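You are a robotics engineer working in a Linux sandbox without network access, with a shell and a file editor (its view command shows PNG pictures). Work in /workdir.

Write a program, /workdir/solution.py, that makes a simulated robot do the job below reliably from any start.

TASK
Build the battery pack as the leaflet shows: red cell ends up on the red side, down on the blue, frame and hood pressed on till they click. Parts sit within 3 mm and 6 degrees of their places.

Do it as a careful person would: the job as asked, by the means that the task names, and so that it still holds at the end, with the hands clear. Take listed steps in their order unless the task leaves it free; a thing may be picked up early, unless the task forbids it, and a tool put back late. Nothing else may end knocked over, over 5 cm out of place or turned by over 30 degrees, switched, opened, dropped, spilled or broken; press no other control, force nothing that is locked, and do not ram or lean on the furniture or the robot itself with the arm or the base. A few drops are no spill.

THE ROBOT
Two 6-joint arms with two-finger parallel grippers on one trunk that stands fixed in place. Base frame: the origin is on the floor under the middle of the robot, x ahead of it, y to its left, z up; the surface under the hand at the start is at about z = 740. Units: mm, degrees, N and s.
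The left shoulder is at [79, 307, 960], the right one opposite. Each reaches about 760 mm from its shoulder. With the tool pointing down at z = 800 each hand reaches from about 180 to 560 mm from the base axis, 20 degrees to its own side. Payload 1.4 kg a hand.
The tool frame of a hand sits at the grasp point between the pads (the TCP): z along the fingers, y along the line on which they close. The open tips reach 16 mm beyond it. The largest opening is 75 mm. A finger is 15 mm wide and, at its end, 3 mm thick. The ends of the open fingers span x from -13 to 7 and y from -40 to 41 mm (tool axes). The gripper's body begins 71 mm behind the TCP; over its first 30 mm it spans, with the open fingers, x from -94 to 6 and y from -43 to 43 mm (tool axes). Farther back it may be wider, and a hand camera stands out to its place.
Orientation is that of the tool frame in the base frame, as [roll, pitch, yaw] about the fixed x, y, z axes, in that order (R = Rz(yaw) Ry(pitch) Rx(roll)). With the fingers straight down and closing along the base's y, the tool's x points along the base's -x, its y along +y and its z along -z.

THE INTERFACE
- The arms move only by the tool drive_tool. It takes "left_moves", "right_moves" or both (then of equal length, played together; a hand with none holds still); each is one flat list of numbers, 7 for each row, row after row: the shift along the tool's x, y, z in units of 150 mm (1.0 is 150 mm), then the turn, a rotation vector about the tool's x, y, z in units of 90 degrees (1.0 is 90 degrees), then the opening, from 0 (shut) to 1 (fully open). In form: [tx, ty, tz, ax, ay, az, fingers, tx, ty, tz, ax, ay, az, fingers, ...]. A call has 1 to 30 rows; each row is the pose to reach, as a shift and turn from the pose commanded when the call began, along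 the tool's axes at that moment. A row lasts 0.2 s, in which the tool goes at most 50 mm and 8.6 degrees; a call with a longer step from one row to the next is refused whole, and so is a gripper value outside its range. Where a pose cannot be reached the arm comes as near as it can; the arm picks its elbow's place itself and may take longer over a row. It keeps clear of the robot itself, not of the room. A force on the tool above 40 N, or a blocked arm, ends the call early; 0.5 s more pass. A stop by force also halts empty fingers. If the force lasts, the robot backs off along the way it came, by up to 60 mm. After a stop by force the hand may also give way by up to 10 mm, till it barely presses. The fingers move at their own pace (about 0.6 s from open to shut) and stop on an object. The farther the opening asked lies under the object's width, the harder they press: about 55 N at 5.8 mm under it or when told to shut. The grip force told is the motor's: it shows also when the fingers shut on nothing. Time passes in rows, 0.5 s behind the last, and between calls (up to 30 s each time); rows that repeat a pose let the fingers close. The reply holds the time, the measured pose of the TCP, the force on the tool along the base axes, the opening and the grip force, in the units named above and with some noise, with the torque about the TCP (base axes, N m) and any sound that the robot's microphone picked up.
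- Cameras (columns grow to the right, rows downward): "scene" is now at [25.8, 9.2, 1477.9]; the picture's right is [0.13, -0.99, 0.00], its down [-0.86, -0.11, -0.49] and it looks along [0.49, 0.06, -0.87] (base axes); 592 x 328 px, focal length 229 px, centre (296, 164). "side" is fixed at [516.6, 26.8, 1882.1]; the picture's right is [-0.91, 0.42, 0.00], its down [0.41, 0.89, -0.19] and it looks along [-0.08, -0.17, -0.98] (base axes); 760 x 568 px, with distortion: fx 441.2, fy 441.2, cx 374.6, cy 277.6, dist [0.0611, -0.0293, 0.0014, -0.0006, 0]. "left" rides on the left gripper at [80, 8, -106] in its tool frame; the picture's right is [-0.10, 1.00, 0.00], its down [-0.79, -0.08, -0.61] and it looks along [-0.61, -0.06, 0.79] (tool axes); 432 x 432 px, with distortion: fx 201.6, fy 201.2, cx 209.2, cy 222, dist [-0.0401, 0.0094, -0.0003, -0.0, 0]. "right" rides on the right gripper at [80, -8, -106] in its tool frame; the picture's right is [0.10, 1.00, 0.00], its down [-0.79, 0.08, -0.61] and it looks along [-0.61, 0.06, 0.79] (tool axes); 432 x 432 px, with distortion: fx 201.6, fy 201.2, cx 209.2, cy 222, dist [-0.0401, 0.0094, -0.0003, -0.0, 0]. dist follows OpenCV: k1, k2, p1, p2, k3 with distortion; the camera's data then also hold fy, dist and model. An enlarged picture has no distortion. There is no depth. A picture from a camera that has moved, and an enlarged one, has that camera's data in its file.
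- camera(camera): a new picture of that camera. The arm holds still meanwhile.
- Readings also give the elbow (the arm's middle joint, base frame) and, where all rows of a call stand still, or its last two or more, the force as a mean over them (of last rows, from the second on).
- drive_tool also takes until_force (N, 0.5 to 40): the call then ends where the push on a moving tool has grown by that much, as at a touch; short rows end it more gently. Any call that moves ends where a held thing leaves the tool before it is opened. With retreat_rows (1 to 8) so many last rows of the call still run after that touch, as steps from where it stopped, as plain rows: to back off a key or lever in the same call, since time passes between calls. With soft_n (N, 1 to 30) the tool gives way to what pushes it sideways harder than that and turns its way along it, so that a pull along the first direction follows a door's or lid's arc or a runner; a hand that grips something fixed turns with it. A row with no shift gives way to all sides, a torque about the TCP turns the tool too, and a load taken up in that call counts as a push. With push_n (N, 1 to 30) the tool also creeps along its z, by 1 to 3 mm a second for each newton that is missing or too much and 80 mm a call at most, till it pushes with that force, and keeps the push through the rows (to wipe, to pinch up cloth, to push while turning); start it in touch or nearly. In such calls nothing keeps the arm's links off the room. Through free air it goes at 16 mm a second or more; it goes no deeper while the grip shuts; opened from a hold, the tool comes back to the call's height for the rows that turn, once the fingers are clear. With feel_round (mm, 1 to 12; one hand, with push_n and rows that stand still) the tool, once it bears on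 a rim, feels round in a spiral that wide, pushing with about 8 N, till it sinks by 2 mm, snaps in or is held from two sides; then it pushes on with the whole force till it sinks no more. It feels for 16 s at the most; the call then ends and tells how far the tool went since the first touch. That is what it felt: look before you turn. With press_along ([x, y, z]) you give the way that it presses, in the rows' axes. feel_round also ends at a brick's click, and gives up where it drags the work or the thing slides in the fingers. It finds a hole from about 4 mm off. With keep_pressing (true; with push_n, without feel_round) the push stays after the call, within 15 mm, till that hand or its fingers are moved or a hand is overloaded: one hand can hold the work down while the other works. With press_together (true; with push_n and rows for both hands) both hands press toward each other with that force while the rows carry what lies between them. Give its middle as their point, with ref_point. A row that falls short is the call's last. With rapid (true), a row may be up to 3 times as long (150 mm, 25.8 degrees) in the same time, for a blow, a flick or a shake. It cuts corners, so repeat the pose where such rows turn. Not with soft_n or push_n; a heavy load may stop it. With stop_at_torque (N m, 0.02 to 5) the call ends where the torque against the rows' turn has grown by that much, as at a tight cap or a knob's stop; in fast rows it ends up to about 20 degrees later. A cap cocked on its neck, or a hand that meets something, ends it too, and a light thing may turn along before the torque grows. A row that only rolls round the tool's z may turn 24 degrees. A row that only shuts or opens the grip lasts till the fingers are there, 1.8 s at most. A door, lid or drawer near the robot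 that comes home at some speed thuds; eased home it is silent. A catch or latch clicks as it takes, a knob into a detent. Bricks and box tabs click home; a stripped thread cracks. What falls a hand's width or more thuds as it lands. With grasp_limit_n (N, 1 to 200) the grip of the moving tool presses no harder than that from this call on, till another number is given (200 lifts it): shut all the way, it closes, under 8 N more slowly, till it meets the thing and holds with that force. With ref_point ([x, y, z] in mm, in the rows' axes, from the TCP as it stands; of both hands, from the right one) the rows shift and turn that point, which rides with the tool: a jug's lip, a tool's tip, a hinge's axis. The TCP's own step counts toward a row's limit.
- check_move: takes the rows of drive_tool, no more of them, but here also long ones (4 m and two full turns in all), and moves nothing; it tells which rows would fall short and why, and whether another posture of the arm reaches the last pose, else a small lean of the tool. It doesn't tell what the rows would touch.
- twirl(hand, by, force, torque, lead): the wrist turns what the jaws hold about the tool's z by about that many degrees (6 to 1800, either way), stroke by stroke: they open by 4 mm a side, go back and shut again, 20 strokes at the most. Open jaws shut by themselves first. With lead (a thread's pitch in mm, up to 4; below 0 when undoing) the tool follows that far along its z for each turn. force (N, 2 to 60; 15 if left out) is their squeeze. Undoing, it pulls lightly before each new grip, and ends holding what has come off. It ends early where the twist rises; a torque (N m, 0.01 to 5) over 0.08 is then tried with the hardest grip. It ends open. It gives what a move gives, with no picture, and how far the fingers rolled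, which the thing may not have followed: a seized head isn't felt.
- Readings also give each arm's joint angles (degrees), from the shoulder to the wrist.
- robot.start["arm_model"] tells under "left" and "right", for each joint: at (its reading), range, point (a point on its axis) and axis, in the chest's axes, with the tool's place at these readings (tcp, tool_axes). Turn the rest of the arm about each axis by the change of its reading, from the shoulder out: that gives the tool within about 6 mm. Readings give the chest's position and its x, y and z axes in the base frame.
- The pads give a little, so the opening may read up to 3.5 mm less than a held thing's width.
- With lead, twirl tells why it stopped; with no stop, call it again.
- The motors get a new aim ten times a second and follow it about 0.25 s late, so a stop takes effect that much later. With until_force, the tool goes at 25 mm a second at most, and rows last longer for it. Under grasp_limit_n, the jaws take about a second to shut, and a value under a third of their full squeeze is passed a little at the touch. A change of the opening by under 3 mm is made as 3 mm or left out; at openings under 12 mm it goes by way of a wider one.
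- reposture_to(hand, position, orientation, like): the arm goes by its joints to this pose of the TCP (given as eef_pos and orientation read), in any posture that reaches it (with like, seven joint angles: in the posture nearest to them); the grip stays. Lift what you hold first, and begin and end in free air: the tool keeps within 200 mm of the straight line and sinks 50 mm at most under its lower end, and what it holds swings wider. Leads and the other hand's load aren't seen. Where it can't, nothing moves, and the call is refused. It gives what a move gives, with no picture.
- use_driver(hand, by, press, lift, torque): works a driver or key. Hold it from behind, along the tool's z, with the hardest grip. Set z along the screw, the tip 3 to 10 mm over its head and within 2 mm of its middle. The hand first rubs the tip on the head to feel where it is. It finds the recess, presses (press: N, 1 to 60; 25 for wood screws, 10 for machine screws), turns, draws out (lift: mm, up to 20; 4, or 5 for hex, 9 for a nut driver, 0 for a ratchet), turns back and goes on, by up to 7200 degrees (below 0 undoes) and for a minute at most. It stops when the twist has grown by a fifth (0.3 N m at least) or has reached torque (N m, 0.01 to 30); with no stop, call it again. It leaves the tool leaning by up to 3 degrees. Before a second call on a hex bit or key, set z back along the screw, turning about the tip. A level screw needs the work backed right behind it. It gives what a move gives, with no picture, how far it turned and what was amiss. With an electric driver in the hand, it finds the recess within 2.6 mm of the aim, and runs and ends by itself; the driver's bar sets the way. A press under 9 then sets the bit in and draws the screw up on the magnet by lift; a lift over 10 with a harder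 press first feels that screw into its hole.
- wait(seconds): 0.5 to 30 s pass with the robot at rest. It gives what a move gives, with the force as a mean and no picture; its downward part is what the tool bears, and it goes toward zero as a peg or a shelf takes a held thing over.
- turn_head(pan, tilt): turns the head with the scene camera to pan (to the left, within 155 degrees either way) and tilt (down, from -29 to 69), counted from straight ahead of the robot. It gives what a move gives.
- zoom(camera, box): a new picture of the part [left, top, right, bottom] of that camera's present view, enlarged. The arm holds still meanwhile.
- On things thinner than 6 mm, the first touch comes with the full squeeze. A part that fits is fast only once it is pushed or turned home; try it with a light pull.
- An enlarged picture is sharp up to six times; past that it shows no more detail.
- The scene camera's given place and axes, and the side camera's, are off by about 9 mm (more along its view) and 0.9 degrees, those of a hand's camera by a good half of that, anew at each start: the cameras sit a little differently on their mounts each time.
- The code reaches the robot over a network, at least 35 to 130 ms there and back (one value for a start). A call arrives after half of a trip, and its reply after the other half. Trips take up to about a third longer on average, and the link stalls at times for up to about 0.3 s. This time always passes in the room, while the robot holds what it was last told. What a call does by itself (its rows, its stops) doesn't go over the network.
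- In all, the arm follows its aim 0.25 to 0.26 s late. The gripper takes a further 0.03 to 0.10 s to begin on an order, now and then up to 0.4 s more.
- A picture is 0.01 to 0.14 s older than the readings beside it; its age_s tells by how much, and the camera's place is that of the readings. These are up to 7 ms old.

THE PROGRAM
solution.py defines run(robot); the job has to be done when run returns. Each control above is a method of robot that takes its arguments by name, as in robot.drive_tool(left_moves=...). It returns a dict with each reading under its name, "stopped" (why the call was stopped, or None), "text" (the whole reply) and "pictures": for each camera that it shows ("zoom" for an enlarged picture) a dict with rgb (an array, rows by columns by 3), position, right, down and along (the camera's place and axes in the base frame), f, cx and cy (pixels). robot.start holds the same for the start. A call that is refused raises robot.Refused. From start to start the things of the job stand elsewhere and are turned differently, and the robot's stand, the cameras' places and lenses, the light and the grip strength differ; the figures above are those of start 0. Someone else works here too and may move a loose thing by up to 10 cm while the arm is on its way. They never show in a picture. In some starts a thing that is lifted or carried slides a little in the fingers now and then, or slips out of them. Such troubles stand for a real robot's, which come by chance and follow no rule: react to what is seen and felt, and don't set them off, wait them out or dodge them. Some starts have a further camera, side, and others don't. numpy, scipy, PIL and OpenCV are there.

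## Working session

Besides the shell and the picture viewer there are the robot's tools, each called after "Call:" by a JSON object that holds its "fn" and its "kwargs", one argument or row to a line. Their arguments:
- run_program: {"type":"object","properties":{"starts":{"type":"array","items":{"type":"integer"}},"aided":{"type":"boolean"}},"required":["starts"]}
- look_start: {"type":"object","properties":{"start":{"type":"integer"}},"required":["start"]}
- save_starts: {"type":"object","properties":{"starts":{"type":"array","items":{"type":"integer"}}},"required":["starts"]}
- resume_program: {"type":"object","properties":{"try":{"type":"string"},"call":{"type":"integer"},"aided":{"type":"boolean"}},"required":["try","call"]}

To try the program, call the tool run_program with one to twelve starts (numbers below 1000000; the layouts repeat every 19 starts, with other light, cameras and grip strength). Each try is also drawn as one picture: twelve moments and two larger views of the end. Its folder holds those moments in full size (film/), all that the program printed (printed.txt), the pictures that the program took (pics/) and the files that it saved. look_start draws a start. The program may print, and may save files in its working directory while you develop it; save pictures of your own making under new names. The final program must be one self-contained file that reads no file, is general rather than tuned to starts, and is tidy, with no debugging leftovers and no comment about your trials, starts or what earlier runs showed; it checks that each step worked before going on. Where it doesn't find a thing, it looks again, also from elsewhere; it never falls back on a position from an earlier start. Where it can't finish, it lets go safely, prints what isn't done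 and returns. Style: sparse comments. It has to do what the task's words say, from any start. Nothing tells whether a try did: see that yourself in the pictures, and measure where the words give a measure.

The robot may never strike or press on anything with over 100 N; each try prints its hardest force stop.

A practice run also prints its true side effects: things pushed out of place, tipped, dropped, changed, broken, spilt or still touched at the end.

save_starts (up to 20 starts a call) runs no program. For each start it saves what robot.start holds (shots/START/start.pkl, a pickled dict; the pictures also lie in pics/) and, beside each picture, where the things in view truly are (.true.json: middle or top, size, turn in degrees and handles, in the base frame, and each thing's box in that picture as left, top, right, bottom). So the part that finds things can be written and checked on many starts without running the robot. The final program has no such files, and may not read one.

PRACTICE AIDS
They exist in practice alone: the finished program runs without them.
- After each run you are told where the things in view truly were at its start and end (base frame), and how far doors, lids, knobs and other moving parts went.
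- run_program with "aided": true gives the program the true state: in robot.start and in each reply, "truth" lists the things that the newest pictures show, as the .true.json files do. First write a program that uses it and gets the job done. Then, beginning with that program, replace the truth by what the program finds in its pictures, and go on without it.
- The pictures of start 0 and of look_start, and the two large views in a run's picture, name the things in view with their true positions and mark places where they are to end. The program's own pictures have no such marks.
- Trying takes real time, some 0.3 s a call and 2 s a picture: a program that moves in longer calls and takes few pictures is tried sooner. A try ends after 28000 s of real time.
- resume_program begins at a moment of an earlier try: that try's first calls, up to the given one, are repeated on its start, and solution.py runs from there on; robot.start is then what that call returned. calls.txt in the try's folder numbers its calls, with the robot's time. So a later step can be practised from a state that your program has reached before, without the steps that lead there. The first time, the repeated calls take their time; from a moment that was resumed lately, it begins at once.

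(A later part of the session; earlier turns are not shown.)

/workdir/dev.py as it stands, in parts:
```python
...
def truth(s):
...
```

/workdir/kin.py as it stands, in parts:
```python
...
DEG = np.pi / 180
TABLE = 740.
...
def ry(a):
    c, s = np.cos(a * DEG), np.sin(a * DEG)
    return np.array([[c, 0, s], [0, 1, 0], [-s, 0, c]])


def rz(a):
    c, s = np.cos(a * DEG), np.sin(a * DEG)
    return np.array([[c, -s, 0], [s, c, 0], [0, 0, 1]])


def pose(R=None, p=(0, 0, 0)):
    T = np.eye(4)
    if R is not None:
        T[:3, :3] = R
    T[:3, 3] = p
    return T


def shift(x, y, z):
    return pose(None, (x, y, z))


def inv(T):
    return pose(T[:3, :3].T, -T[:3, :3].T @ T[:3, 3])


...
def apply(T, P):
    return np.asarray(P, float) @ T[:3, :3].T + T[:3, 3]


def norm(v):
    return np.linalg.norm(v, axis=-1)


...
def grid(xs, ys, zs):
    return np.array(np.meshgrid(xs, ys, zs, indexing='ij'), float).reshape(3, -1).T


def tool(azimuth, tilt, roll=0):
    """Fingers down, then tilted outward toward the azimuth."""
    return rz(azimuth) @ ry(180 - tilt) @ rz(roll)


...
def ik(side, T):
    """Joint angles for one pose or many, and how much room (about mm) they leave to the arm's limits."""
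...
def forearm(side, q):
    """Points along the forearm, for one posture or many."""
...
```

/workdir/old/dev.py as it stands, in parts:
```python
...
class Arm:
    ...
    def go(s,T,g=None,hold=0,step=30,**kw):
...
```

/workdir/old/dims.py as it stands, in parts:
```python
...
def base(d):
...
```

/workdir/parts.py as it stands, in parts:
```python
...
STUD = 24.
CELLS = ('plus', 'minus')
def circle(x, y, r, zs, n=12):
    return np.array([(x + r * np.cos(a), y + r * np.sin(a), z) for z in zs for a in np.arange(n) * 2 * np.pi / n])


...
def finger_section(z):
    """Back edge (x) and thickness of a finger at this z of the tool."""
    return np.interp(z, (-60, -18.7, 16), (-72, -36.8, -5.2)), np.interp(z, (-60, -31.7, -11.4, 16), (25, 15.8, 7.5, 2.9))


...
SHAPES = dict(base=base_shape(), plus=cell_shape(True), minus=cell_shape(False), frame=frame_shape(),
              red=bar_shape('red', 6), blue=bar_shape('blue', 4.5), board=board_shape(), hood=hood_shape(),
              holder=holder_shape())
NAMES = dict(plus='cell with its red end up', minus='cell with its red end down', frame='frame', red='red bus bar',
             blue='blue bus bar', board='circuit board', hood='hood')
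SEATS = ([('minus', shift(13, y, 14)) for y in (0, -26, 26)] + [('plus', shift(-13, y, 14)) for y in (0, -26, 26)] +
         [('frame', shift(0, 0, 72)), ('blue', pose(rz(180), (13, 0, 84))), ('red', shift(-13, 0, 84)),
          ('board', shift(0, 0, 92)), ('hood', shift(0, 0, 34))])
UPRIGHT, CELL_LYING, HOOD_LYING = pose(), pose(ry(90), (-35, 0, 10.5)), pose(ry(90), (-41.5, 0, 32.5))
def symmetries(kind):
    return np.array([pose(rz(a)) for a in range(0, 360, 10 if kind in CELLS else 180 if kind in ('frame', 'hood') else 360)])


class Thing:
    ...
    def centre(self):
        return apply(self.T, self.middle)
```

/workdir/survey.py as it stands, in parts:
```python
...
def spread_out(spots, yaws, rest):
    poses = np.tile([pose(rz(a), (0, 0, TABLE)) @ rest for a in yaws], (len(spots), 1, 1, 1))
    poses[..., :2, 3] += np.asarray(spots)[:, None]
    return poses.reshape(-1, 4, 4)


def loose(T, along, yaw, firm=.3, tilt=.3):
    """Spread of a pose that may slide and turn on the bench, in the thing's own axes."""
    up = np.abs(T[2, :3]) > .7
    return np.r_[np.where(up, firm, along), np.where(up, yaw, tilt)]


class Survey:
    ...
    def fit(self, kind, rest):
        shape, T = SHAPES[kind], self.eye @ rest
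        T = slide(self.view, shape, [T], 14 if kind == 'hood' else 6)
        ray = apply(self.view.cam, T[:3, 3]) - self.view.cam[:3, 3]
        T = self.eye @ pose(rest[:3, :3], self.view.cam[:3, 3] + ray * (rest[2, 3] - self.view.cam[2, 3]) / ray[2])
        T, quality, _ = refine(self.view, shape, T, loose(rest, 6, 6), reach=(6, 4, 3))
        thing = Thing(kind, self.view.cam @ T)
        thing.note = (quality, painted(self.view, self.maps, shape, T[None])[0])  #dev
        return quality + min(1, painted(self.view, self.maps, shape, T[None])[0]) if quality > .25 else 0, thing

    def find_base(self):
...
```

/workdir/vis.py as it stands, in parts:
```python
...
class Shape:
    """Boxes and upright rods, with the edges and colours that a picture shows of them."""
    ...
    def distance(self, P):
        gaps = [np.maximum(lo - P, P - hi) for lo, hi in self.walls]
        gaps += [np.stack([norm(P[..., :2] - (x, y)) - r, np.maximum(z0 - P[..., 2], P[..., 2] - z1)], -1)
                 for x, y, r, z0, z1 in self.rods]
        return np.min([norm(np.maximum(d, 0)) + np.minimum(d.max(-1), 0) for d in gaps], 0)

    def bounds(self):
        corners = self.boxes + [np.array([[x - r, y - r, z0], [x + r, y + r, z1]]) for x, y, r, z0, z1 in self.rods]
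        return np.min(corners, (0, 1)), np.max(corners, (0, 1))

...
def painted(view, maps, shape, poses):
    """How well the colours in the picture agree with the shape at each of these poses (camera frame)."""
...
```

```bash
cd /workdir; python3 - <<'E'
s=open('survey.py').read()
s=s.replace("""        return quality + min(1, painted(self.view, self.maps, shape, T[None])[0]) if quality > .25 else 0, thing
""","""        score = quality + min(1, painted(self.view, self.maps, shape, T[None])[0])
        return score * (quality > (.45 if kind in CELLS else .25)), thing
""")
open('survey.py','w').write(s)
E
cat > plan.py <<'E'
from survey import *  #dev

PAD = np.array([(7, 0, 3.3), (5.3, 0, 16), (-5.2, 0, 16), (-17.2, 0, 3.3)])
# Heights of a part's underside over the bench: clear of the pack, meeting its guides, let go.
HEIGHTS = dict(plus=(92, 43.7, 31), minus=(92, 43.7, 31), frame=(98, 84, 79), red=(104, 91, 84), blue=(104, 91, 84),
               board=(122, 112, 96), hood=(122, 84, 40))
LIFT = 45.


def pinch(x, y, lowest, azimuth, tilt, level=6):
    """Tool pose whose pads reach down to lowest and, level mm above that, are centred on x, y."""
    corners = PAD @ tool(0, tilt).T
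    z = corners[:, 2] - corners[:, 2].min() - level
    cuts = [corners[i - 1, 0] + (corners[i, 0] - corners[i - 1, 0]) * z[i - 1] / (z[i - 1] - z[i])
            for i in range(4) if z[i - 1] * z[i] <= 0]
    return pose(rz(azimuth), (x, y, lowest)) @ pose(tool(0, tilt), (-np.mean(cuts), 0, -corners[:, 2].min()))


class Hand:
    """Spheres that fill the gripper, its camera and the wrist."""

    def __init__(self, camera):
        rows = []
        for z in (14.6, 10, 5, -2, -10, -20, -32, -45, -58):
            back, thick = finger_section(z)
            r = thick / 2
            for x in np.linspace(back + r, 6 - r, 2 + int((6 - back) / (thick + 6))):
                rows += [(x, k * r, z, r + max(0, -z) * .06, k, 8 if z > -5 else 2) for k in (-1, 1)]
        rows += [(x, y, z, 21, 0, 1) for x, y, z in grid((-78, -44, -10), (-44, -15, 15, 44), (-76, -100))]
        rows += [(-44, 0, -130, 45, 0, 1), (-44, 0, -166, 45, 0, 1), (*camera, 21, 0, 1), (45, camera[1], -106, 15, 0, 1)]
        rows = np.array(rows, float)
        self.centres, self.radii, self.sides, self.gains = rows[:, :3], rows[:, 3], rows[:, 4], rows[:, 5]

    def spheres(self, Ts, widths):
        local = self.centres + np.multiply.outer(np.multiply.outer(widths, self.sides) / 2, (0, 1, 0))
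        return local @ Ts[:, :3, :3].transpose(0, 2, 1) + Ts[:, None, :3, 3]


class Grips:
    """The ways to hold one kind of part. Those not marked final only serve to move it about the bench."""

    def __init__(self, kind):
        rows, tilts = [], range(-28, 60, 4)
        if kind in CELLS:
            rows = [(pinch(0, 0, 54, 0, t), 21, 38, 0, True) for t in range(-40, 72, 4)]
            rows += [(pinch(0, 0, 48, 0, t), 21, 38, 2, False) for t in (-90, -70, -55, 80, 90, 105, 120)]
        elif kind in ('red', 'blue'):
            width = 12 if kind == 'red' else 9
            rows = [(pinch(0, STUD, 11, a, t), width, 28, 0, True) for a in range(0, 360, 10) for t in tilts]
            rows += [(pinch(0, y, 1.5, a, t, 4), 20, 38, 4, False) for y in (-42, -5, 42) for a in (90, 270) for t in tilts]
        elif kind == 'board':
            rows = [(pinch(0, 0, 6, a, t), 13.6, 25, 0, a == 0) for a in (0, 180) for t in range(-28, 60, 2)]
            rows += [(pinch(0, 0, 6, a, t), 21.8, 36, 0, False) for a in (90, 270) for t in tilts]
        elif kind == 'frame':
            rows = [(pinch(x, 0, 5, 0, t, 6), 35, 48, 0, True) for x in (-13, 13) for t in range(10, 60, 2)]
            rows += [(pinch(0, y, 2, 90, t), 57, 74, abs(y) / 20, False) for y in (-38, 0) for t in tilts]
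        elif kind == 'hood':
            rows = [(pinch(0, 0, z, 0, t, 5), 40.4, 58, z - 85.5, t > 0) for t in range(-62, 104, 3) for z in (85.5, 89)]
        self.T, self.width, self.gap, self.cost, self.final = (np.array(column) for column in zip(*rows))
        hand = Hand((80, 0, -106))
        room = SHAPES[kind].distance(hand.spheres(self.T, self.gap)) - hand.radii
        self.cost = np.where(room[:, hand.gains < (8 if kind == 'frame' else 9)].min(1) > 0, self.cost, np.inf)


GRIPS = {kind: Grips(kind) for kind in NAMES}


class Hop:
    """One carry: the arm takes a part at source by grip number index and sets it down at target."""

    def __init__(self, arm, kind, index, source, target, final, cost):
        self.arm, self.source, self.target, self.final, self.cost = arm, source, target, final, cost
        grips = GRIPS[kind]
        self.grip, self.width, self.gap = grips.T[index], grips.width[index], grips.gap[index]


class Planner:
    """Knows what stands where, and finds grips and ways that keep clear of it."""

    def __init__(self):
        self.arms, self.walls, self.loose, self.placed, self.base, self.bench = [], [], [], [], None, None

    def obstacles(self, skip=None):
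        return ([(t, 0) for t in [self.base] + self.placed if t is not skip] + [(t, 6) for t in self.walls] +
                [(t, 3 if t.rough is None else 6) for t in self.loose if t is not skip])

    def room(self, P, radii, gains, skip=None):
        """Least gap between each set of spheres and the bench with all that is on it."""
        least = ((P[..., 2] - TABLE - radii) * gains).min(-1)
        least = np.minimum(least, (norm(P[..., :2]) - 130 - radii).min(-1))
        for thing, margin in self.obstacles(skip):
            near = norm(P - thing.centre) < norm(np.ptp(thing.shape.bounds(), axis=0)) / 2 + radii + 45
            gaps = np.full(near.shape, 99.)
            gaps[near] = thing.shape.distance(apply(inv(thing.T), P[near]))
            least = np.minimum(least, ((gaps - radii - margin) * (1 if margin else gains)).min(-1))
        return least

    def clearance(self, arm, Ts, widths, skip=None, gains=True):
        P = np.concatenate([arm.hand.spheres(Ts, widths), forearm(arm.side, ik(arm.side, Ts)[0])], 1)
        return self.room(P, np.r_[arm.hand.radii, [45] * 4], np.r_[arm.hand.gains, [1] * 4] if gains else 1, skip)

    @staticmethod
    def strain(arm, Ts, lift):
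        """What it costs the arm to stand at each pose and to rise from it; infinite where it can't."""
        cost = 0
        for up in (0, lift):
            q, room = arm.reach(shift(0, 0, up) @ Ts)
            cost = np.maximum(cost, np.where(room > 6, 40 / np.maximum(room - 3, 1), np.inf) +
                              (q[..., 4] / 45) ** 2 + (q[..., 5] / 110) ** 4)
        return cost

    def costs(self, arm, kind, poses, lift, skip=None, subset=True, check=True, gap=None):
        """Cost of each grip at each pose."""
        grips = GRIPS[kind]
        index = np.flatnonzero(subset & np.isfinite(grips.cost))
        Ts = poses[:, None] @ grips.T[index]
        cost = self.strain(arm, Ts, lift) + np.where(np.abs(Ts[..., 2, 1]) < .2, 0, np.inf)
        ok = np.isfinite(cost)
        if check and ok.any():
            widths = np.broadcast_to((grips.gap if gap is None else grips.width + gap)[index], ok.shape)[ok]
            room = np.min([self.clearance(arm, shift(0, 0, up) @ Ts[ok], widths, skip) for up in (0, lift)], 0)
            cost[ok] += np.where(room > 0, 20 / (np.clip(room, 0, 20) + 2), np.inf)
        out = np.full((len(poses), len(grips.T)), np.inf)
        out[:, index] = cost
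        return out

    def takes(self, thing, T):
        """For each arm and grip: the cost of taking the thing at T, and the equivalent pose that gives it."""
        poses = T @ symmetries(thing.kind)
        cost = np.array([self.costs(arm, thing.kind, poses, LIFT, thing) for arm in self.arms]) + GRIPS[thing.kind].cost
        return cost.min(1), poses[cost.argmin(1)]

    def seatings(self, thing, seat):
        """For each arm and grip: the cost of seating the thing, and its pose when it is let go."""
        hover, _, release = HEIGHTS[thing.kind]
        poses, extra = self.base.T @ shift(0, 0, release - seat[2, 3]) @ seat @ symmetries(thing.kind), 0
        if thing.kind == 'board':
            poses, extra = np.array([poses[0] @ pose(ry(-a)) for a in (0, 4, 8)]), np.array([[0], [3], [8]])
        cost = np.array([self.costs(arm, thing.kind, poses, hover - release, thing, GRIPS[thing.kind].final, gap=8)
                         for arm in self.arms]) + extra
        return cost.min(1), poses[cost.argmin(1)]

    def free_spots(self, thing, radius):
        spots = grid(range(250, 600, 25), range(-500, 501, 25), TABLE + 11)
        around = spots[:, None] + circle(0, 0, radius + 40, [0], 8)
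        on_bench = np.array([[cv2.pointPolygonTest(self.bench, (float(x), float(y)), False) > 0 for x, y, _ in ring]
                             for ring in around]).all(1)
        room = np.min([other.shape.distance(apply(inv(other.T), spots)) for other, _ in self.obstacles(thing)], 0)
        spots, room = spots[on_bench & (room > radius + 22)], room[on_bench & (room > radius + 22)]
        chosen = []
        for spot in spots[np.argsort(-room)]:
            if all(norm(spot - other) > 45 for other in chosen):
                chosen.append(spot)
        return np.array(chosen).reshape(-1, 3)[:, :2]

    def rests(self, thing):
        """Poses in which the thing could be set down on free parts of the bench."""
        kind, radius = thing.kind, norm(np.ptp(thing.shape.bounds(), axis=0)[:2]) / 2
        if kind in CELLS:
            return spread_out(self.free_spots(thing, 20), [0], UPRIGHT)
        spots = self.free_spots(thing, radius + 15 * (kind == 'hood'))
        upright = spread_out(spots, range(0, 360 // len(symmetries(kind)), 15), UPRIGHT)
        return np.r_[upright, spread_out(spots, range(0, 360, 15), HOOD_LYING)] if kind == 'hood' else upright

    def at_rests(self, thing, rests, known, check=False):
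        """For each rest: the least total cost over the known arms and grips, with that arm, grip and pose."""
        turns = symmetries(thing.kind)
        poses = (rests[:, None] @ turns).reshape(-1, 4, 4)
        total = []
        for arm, cost in zip(self.arms, known):
            subset = np.zeros(len(cost), bool)
            usable = np.flatnonzero(np.isfinite(cost))
            subset[usable[np.argsort(cost[usable])[:120]][::1 + min(len(usable), 120) // 41]] = True
            total.append(self.costs(arm, thing.kind, poses, LIFT, thing, subset, check).astype(np.float32)
                         .reshape(len(rests), len(turns), -1) + cost.astype(np.float32))
        total = np.stack(total, 1)
        arm, turn, index = np.unravel_index(total.reshape(len(rests), -1).argmin(1), total.shape[1:])
        return total.min((1, 2, 3)), arm, index, rests @ turns[turn]

    def plan(self, thing, seat, depth=2):
        """The first carry of the cheapest way to bring the thing to its seat, or None."""
        return self.plan_from(thing, thing.T, self.seatings(thing, seat), None, depth)

    def plan_from(self, thing, T, seatings, rests, depth):
        (take, sources), (put, targets), best = self.takes(thing, T), seatings, None
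        if np.isinf(take).all() or np.isinf(put).all():
            return None
        a, i = np.unravel_index((take + put).argmin(), take.shape)
        if np.isfinite(take[a, i] + put[a, i]):
            best = Hop(self.arms[a], thing.kind, i, sources[a, i], targets[a, i], True, take[a, i] + put[a, i])
        if depth == 0 or best and best.cost < take.min() + put.min() + 14:
            return best
        rests = self.rests(thing) if rests is None else rests
        if not len(rests):
            return best
        first = self.at_rests(thing, rests, take)[0] + norm(rests[:, :2, 3] - T[:2, 3]) / 300
        total = first + self.at_rests(thing, rests, put)[0]
        for chosen in np.split(np.argsort(total)[:150], (10, 40)):
            chosen = chosen[np.isfinite(total[chosen])]
            if len(chosen):
                down, arms, indices, poses = self.at_rests(thing, rests[chosen], take, True)
                cost = down + self.at_rests(thing, rests[chosen], put, True)[0] + 10
                k = cost.argmin()
                if cost[k] < (best.cost if best else np.inf):
                    return Hop(self.arms[arms[k]], thing.kind, indices[k], sources[arms[k], indices[k]], poses[k], False, cost[k])
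        if best or depth == 1:
            return best
        reachable = np.flatnonzero(np.isfinite(first))
        for k in reachable[np.argsort(first[reachable])][::max(1, len(reachable) // 40)][:12]:
            down, (a,), (i,), (target,) = self.at_rests(thing, rests[[k]], take, True)
            onward = np.isfinite(down[0]) and self.plan_from(thing, target, seatings, rests, 1)
            if onward:
                return Hop(self.arms[a], thing.kind, i, sources[a, i], target, False, down[0] + onward.cost + 10)
        return None
E
cat > tp.py <<'E'
from plan import *
from dev import *
class A:
    def __init__(s,side): s.side=side;s.hand=Hand((80,8*side,-106));s.name='L' if side>0 else 'R'
    def reach(s,T): return ik(s.side,T)
def world(s):
    P=Planner();P.arms=[A(1),A(-1)];tr=truth(s);P.base=[t for t in tr if t.kind=='base'][0];P.loose=[t for t in tr if t.kind!='base'];bx,by=P.base.T[:2,3]
    w=Shape();w.box(0,200,-214,214,-10,300,'');P.walls=[Thing('wall',pose(ry(24),(bx+110,by,740)),w)]
    for side in(-1,1):
        w=Shape()
        for back,top in ((0,85),(20,175),(120,240)): w.box(0,500,side*back,side*350,0,top,'')
        P.walls.append(Thing('wall',shift(bx-114,by+side*521,740),w))
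    P.bench=np.array([(bx-510,by-690),(900,by-690),(900,by+690),(bx-510,by+690)],np.float32)
    return P
def tl(T): return int(round(np.arctan2(T[:2,2]@-T[:2,0]/max(norm(T[:2,0]),1e-6) if abs(T[2,0])<.99 else -T[2,0],-T[2,2])/DEG))
if __name__=='__main__':
  for s in map(int,sys.argv[1:]):
    P=world(s);out=[];t0=time.time()
    for kind,seat in SEATS:
        c=[t for t in P.loose if t.kind==kind]
        if not c: out.append(kind+':none');continue
        hops=[(P.plan(t,seat,0),t) for t in c];hops=[h for h in hops if h[0]]
        t=min(hops,key=lambda h:h[0].cost)[1] if hops else c[0];txt=''
        for k in range(4):
            h=P.plan(t,seat)
            if not h: txt+='FAIL'+str(np.round(t.centre[:2]).astype(int));break
            txt+=f'{h.arm.name}{tl(h.source@h.grip)}';t.T=h.target
            if h.final: txt+=f'({h.cost:.0f})';break
            txt+='>'
        P.loose.remove(t);t.T=P.base.T@seat;P.placed.append(t);out.append(kind[:2]+':'+txt)
    print(s,'%.0fs'%(time.time()-t0),' '.join(out),flush=True)
E
python3 tp.py 0 1 2 3 4 5 6 7 8 9 & python3 tp.py 10 11 12 13 14 15 16 17 18 > /tmp/o2; wait; cat /tmp/o2
```

```text
0 4s mi:R64(3) mi:R56(3) mi:L60(3) pl:R52(3) pl:L60(3) pl:L52(3) fr:R38(5) bl:R40(4) re:R40(4) bo:R8>R42(4) ho:FAIL[ 553 -473]
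1 4s mi:R64(3) mi:R64(3) mi:L44(3) pl:R60(3) pl:L56(3) pl:L52(3) fr:R40(7) bl:R44(4) re:L44(4) bo:R16>L44(3) ho:R-2(4)
2 4s mi:R60(3) mi:R52(3) mi:L56(3) pl:R52(2) pl:L60(3) pl:L56(3) fr:R28(7) bl:R-28(8) re:R40(3) bo:R4>R38(3) ho:R-20(3)
3 3s mi:R64(3) mi:R56(3) mi:L68(4) pl:R52(3) pl:R44(3) pl:R64(3) fr:R36(6) bl:R44(3) re:R40(4) bo:R44(3) ho:R4(15)
4 4s mi:L60(3) mi:L60(3) mi:L52(3) pl:L56(3) pl:L60(3) pl:R64(3) fr:L44(5) bl:R52(11) re:R44>L44(4) bo:L28>L44(4) ho:FAIL[ 784 -212]
5 3s mi:L64(3) mi:L64(4) mi:L64(3) pl:L60(3) pl:L64(3) pl:L60(3) fr:R24>L48(7) bl:R24>L52(9) re:R44>L48(5) bo:L48(9) ho:R1(5)
6 3s mi:L56(3) mi:L64(3) mi:L52(3) pl:L56(3) pl:R64(3) pl:L44(3) fr:R10>L44(4) bl:R52(7) re:L44(4) bo:R50(17) ho:FAIL[ 759 -329]
7 3s mi:L64(3) mi:L64(3) mi:L60(3) pl:R60(3) pl:R52(3) pl:L60(3) fr:R44(7) bl:R48(4) re:R4>L48(3) bo:R46(6) ho:FAIL[ 777 -327]
8 3s mi:R68(4) mi:R68(5) mi:L64(4) pl:R64(3) pl:R64(3) pl:L64(4) fr:R50(9) bl:R52(6) re:R24>R52(6) bo:R4>R50(11) ho:R-47>R70(4)
9 4s mi:L48(3) mi:L52(3) mi:L48(3) pl:L56(3) pl:L44(3) pl:L40(3) fr:L38(5) bl:L48(3) re:L44(3) bo:L42(3) ho:R52>L-23(3)
10 2s mi:R64(3) mi:R64(3) mi:R68(4) pl:R64(3) pl:L68(5) pl:L64(4) fr:R50(10) bl:R52(14) re:R52(6) bo:R50(12) ho:FAIL[ 710 -235]
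11 4s mi:R64(3) mi:R64(3) mi:L64(4) pl:R64(3) pl:R48(3) pl:R64(3) fr:R46(5) bl:R4>R44(3) re:FAIL[ 779 -210] bo:R16>R44(4) ho:R-17(4)
12 5s mi:R64(3) mi:R64(3) mi:L48(3) pl:R56(2) pl:R52(3) pl:R60(3) fr:R38(5) bl:R44(4) re:R24>R44(3) bo:R4>R44(3) ho:FAIL[ 642 -390]
13 3s mi:R64(3) mi:R52(3) mi:R60(3) pl:R56(2) pl:R56(3) pl:R64(3) fr:R38(5) bl:R48(4) re:R12>R44(3) bo:R42(4) ho:R-11(3)
14 4s mi:L52(3) mi:L52(3) mi:L44(3) pl:L52(3) pl:L44(3) pl:L52(5) fr:L44(5) bl:L4>L44(3) re:R8>L44(3) bo:L34(8) ho:FAIL[ 739 -105]
15 4s mi:L60(3) mi:L60(3) mi:L52(3) pl:L52(3) pl:L64(3) pl:L44(4) fr:L44(5) bl:R52(8) re:R52(8) bo:L44(4) ho:R40>L-14(3)
16 5s mi:L56(3) mi:L60(3) mi:L60(3) pl:R56(3) pl:R52(3) pl:R64(3) fr:R34(4) bl:R4>R44(3) re:R40(11) bo:L10>R42(3) ho:FAIL[ 663 -275]
17 4s mi:L60(3) mi:L64(3) mi:L60(3) pl:R60(3) pl:R60(3) pl:L52(3) fr:L44(9) bl:R52(8) re:R48(4) bo:L48(6) ho:R43>L-14(4)
18 4s mi:L56(3) mi:L56(4) mi:L48(4) pl:L52(3) pl:R60(3) pl:L52(3) fr:L42(5) bl:L8>L48(4) re:R52(8) bo:L12>L46(4) ho:FAIL[ 668 -365]
```

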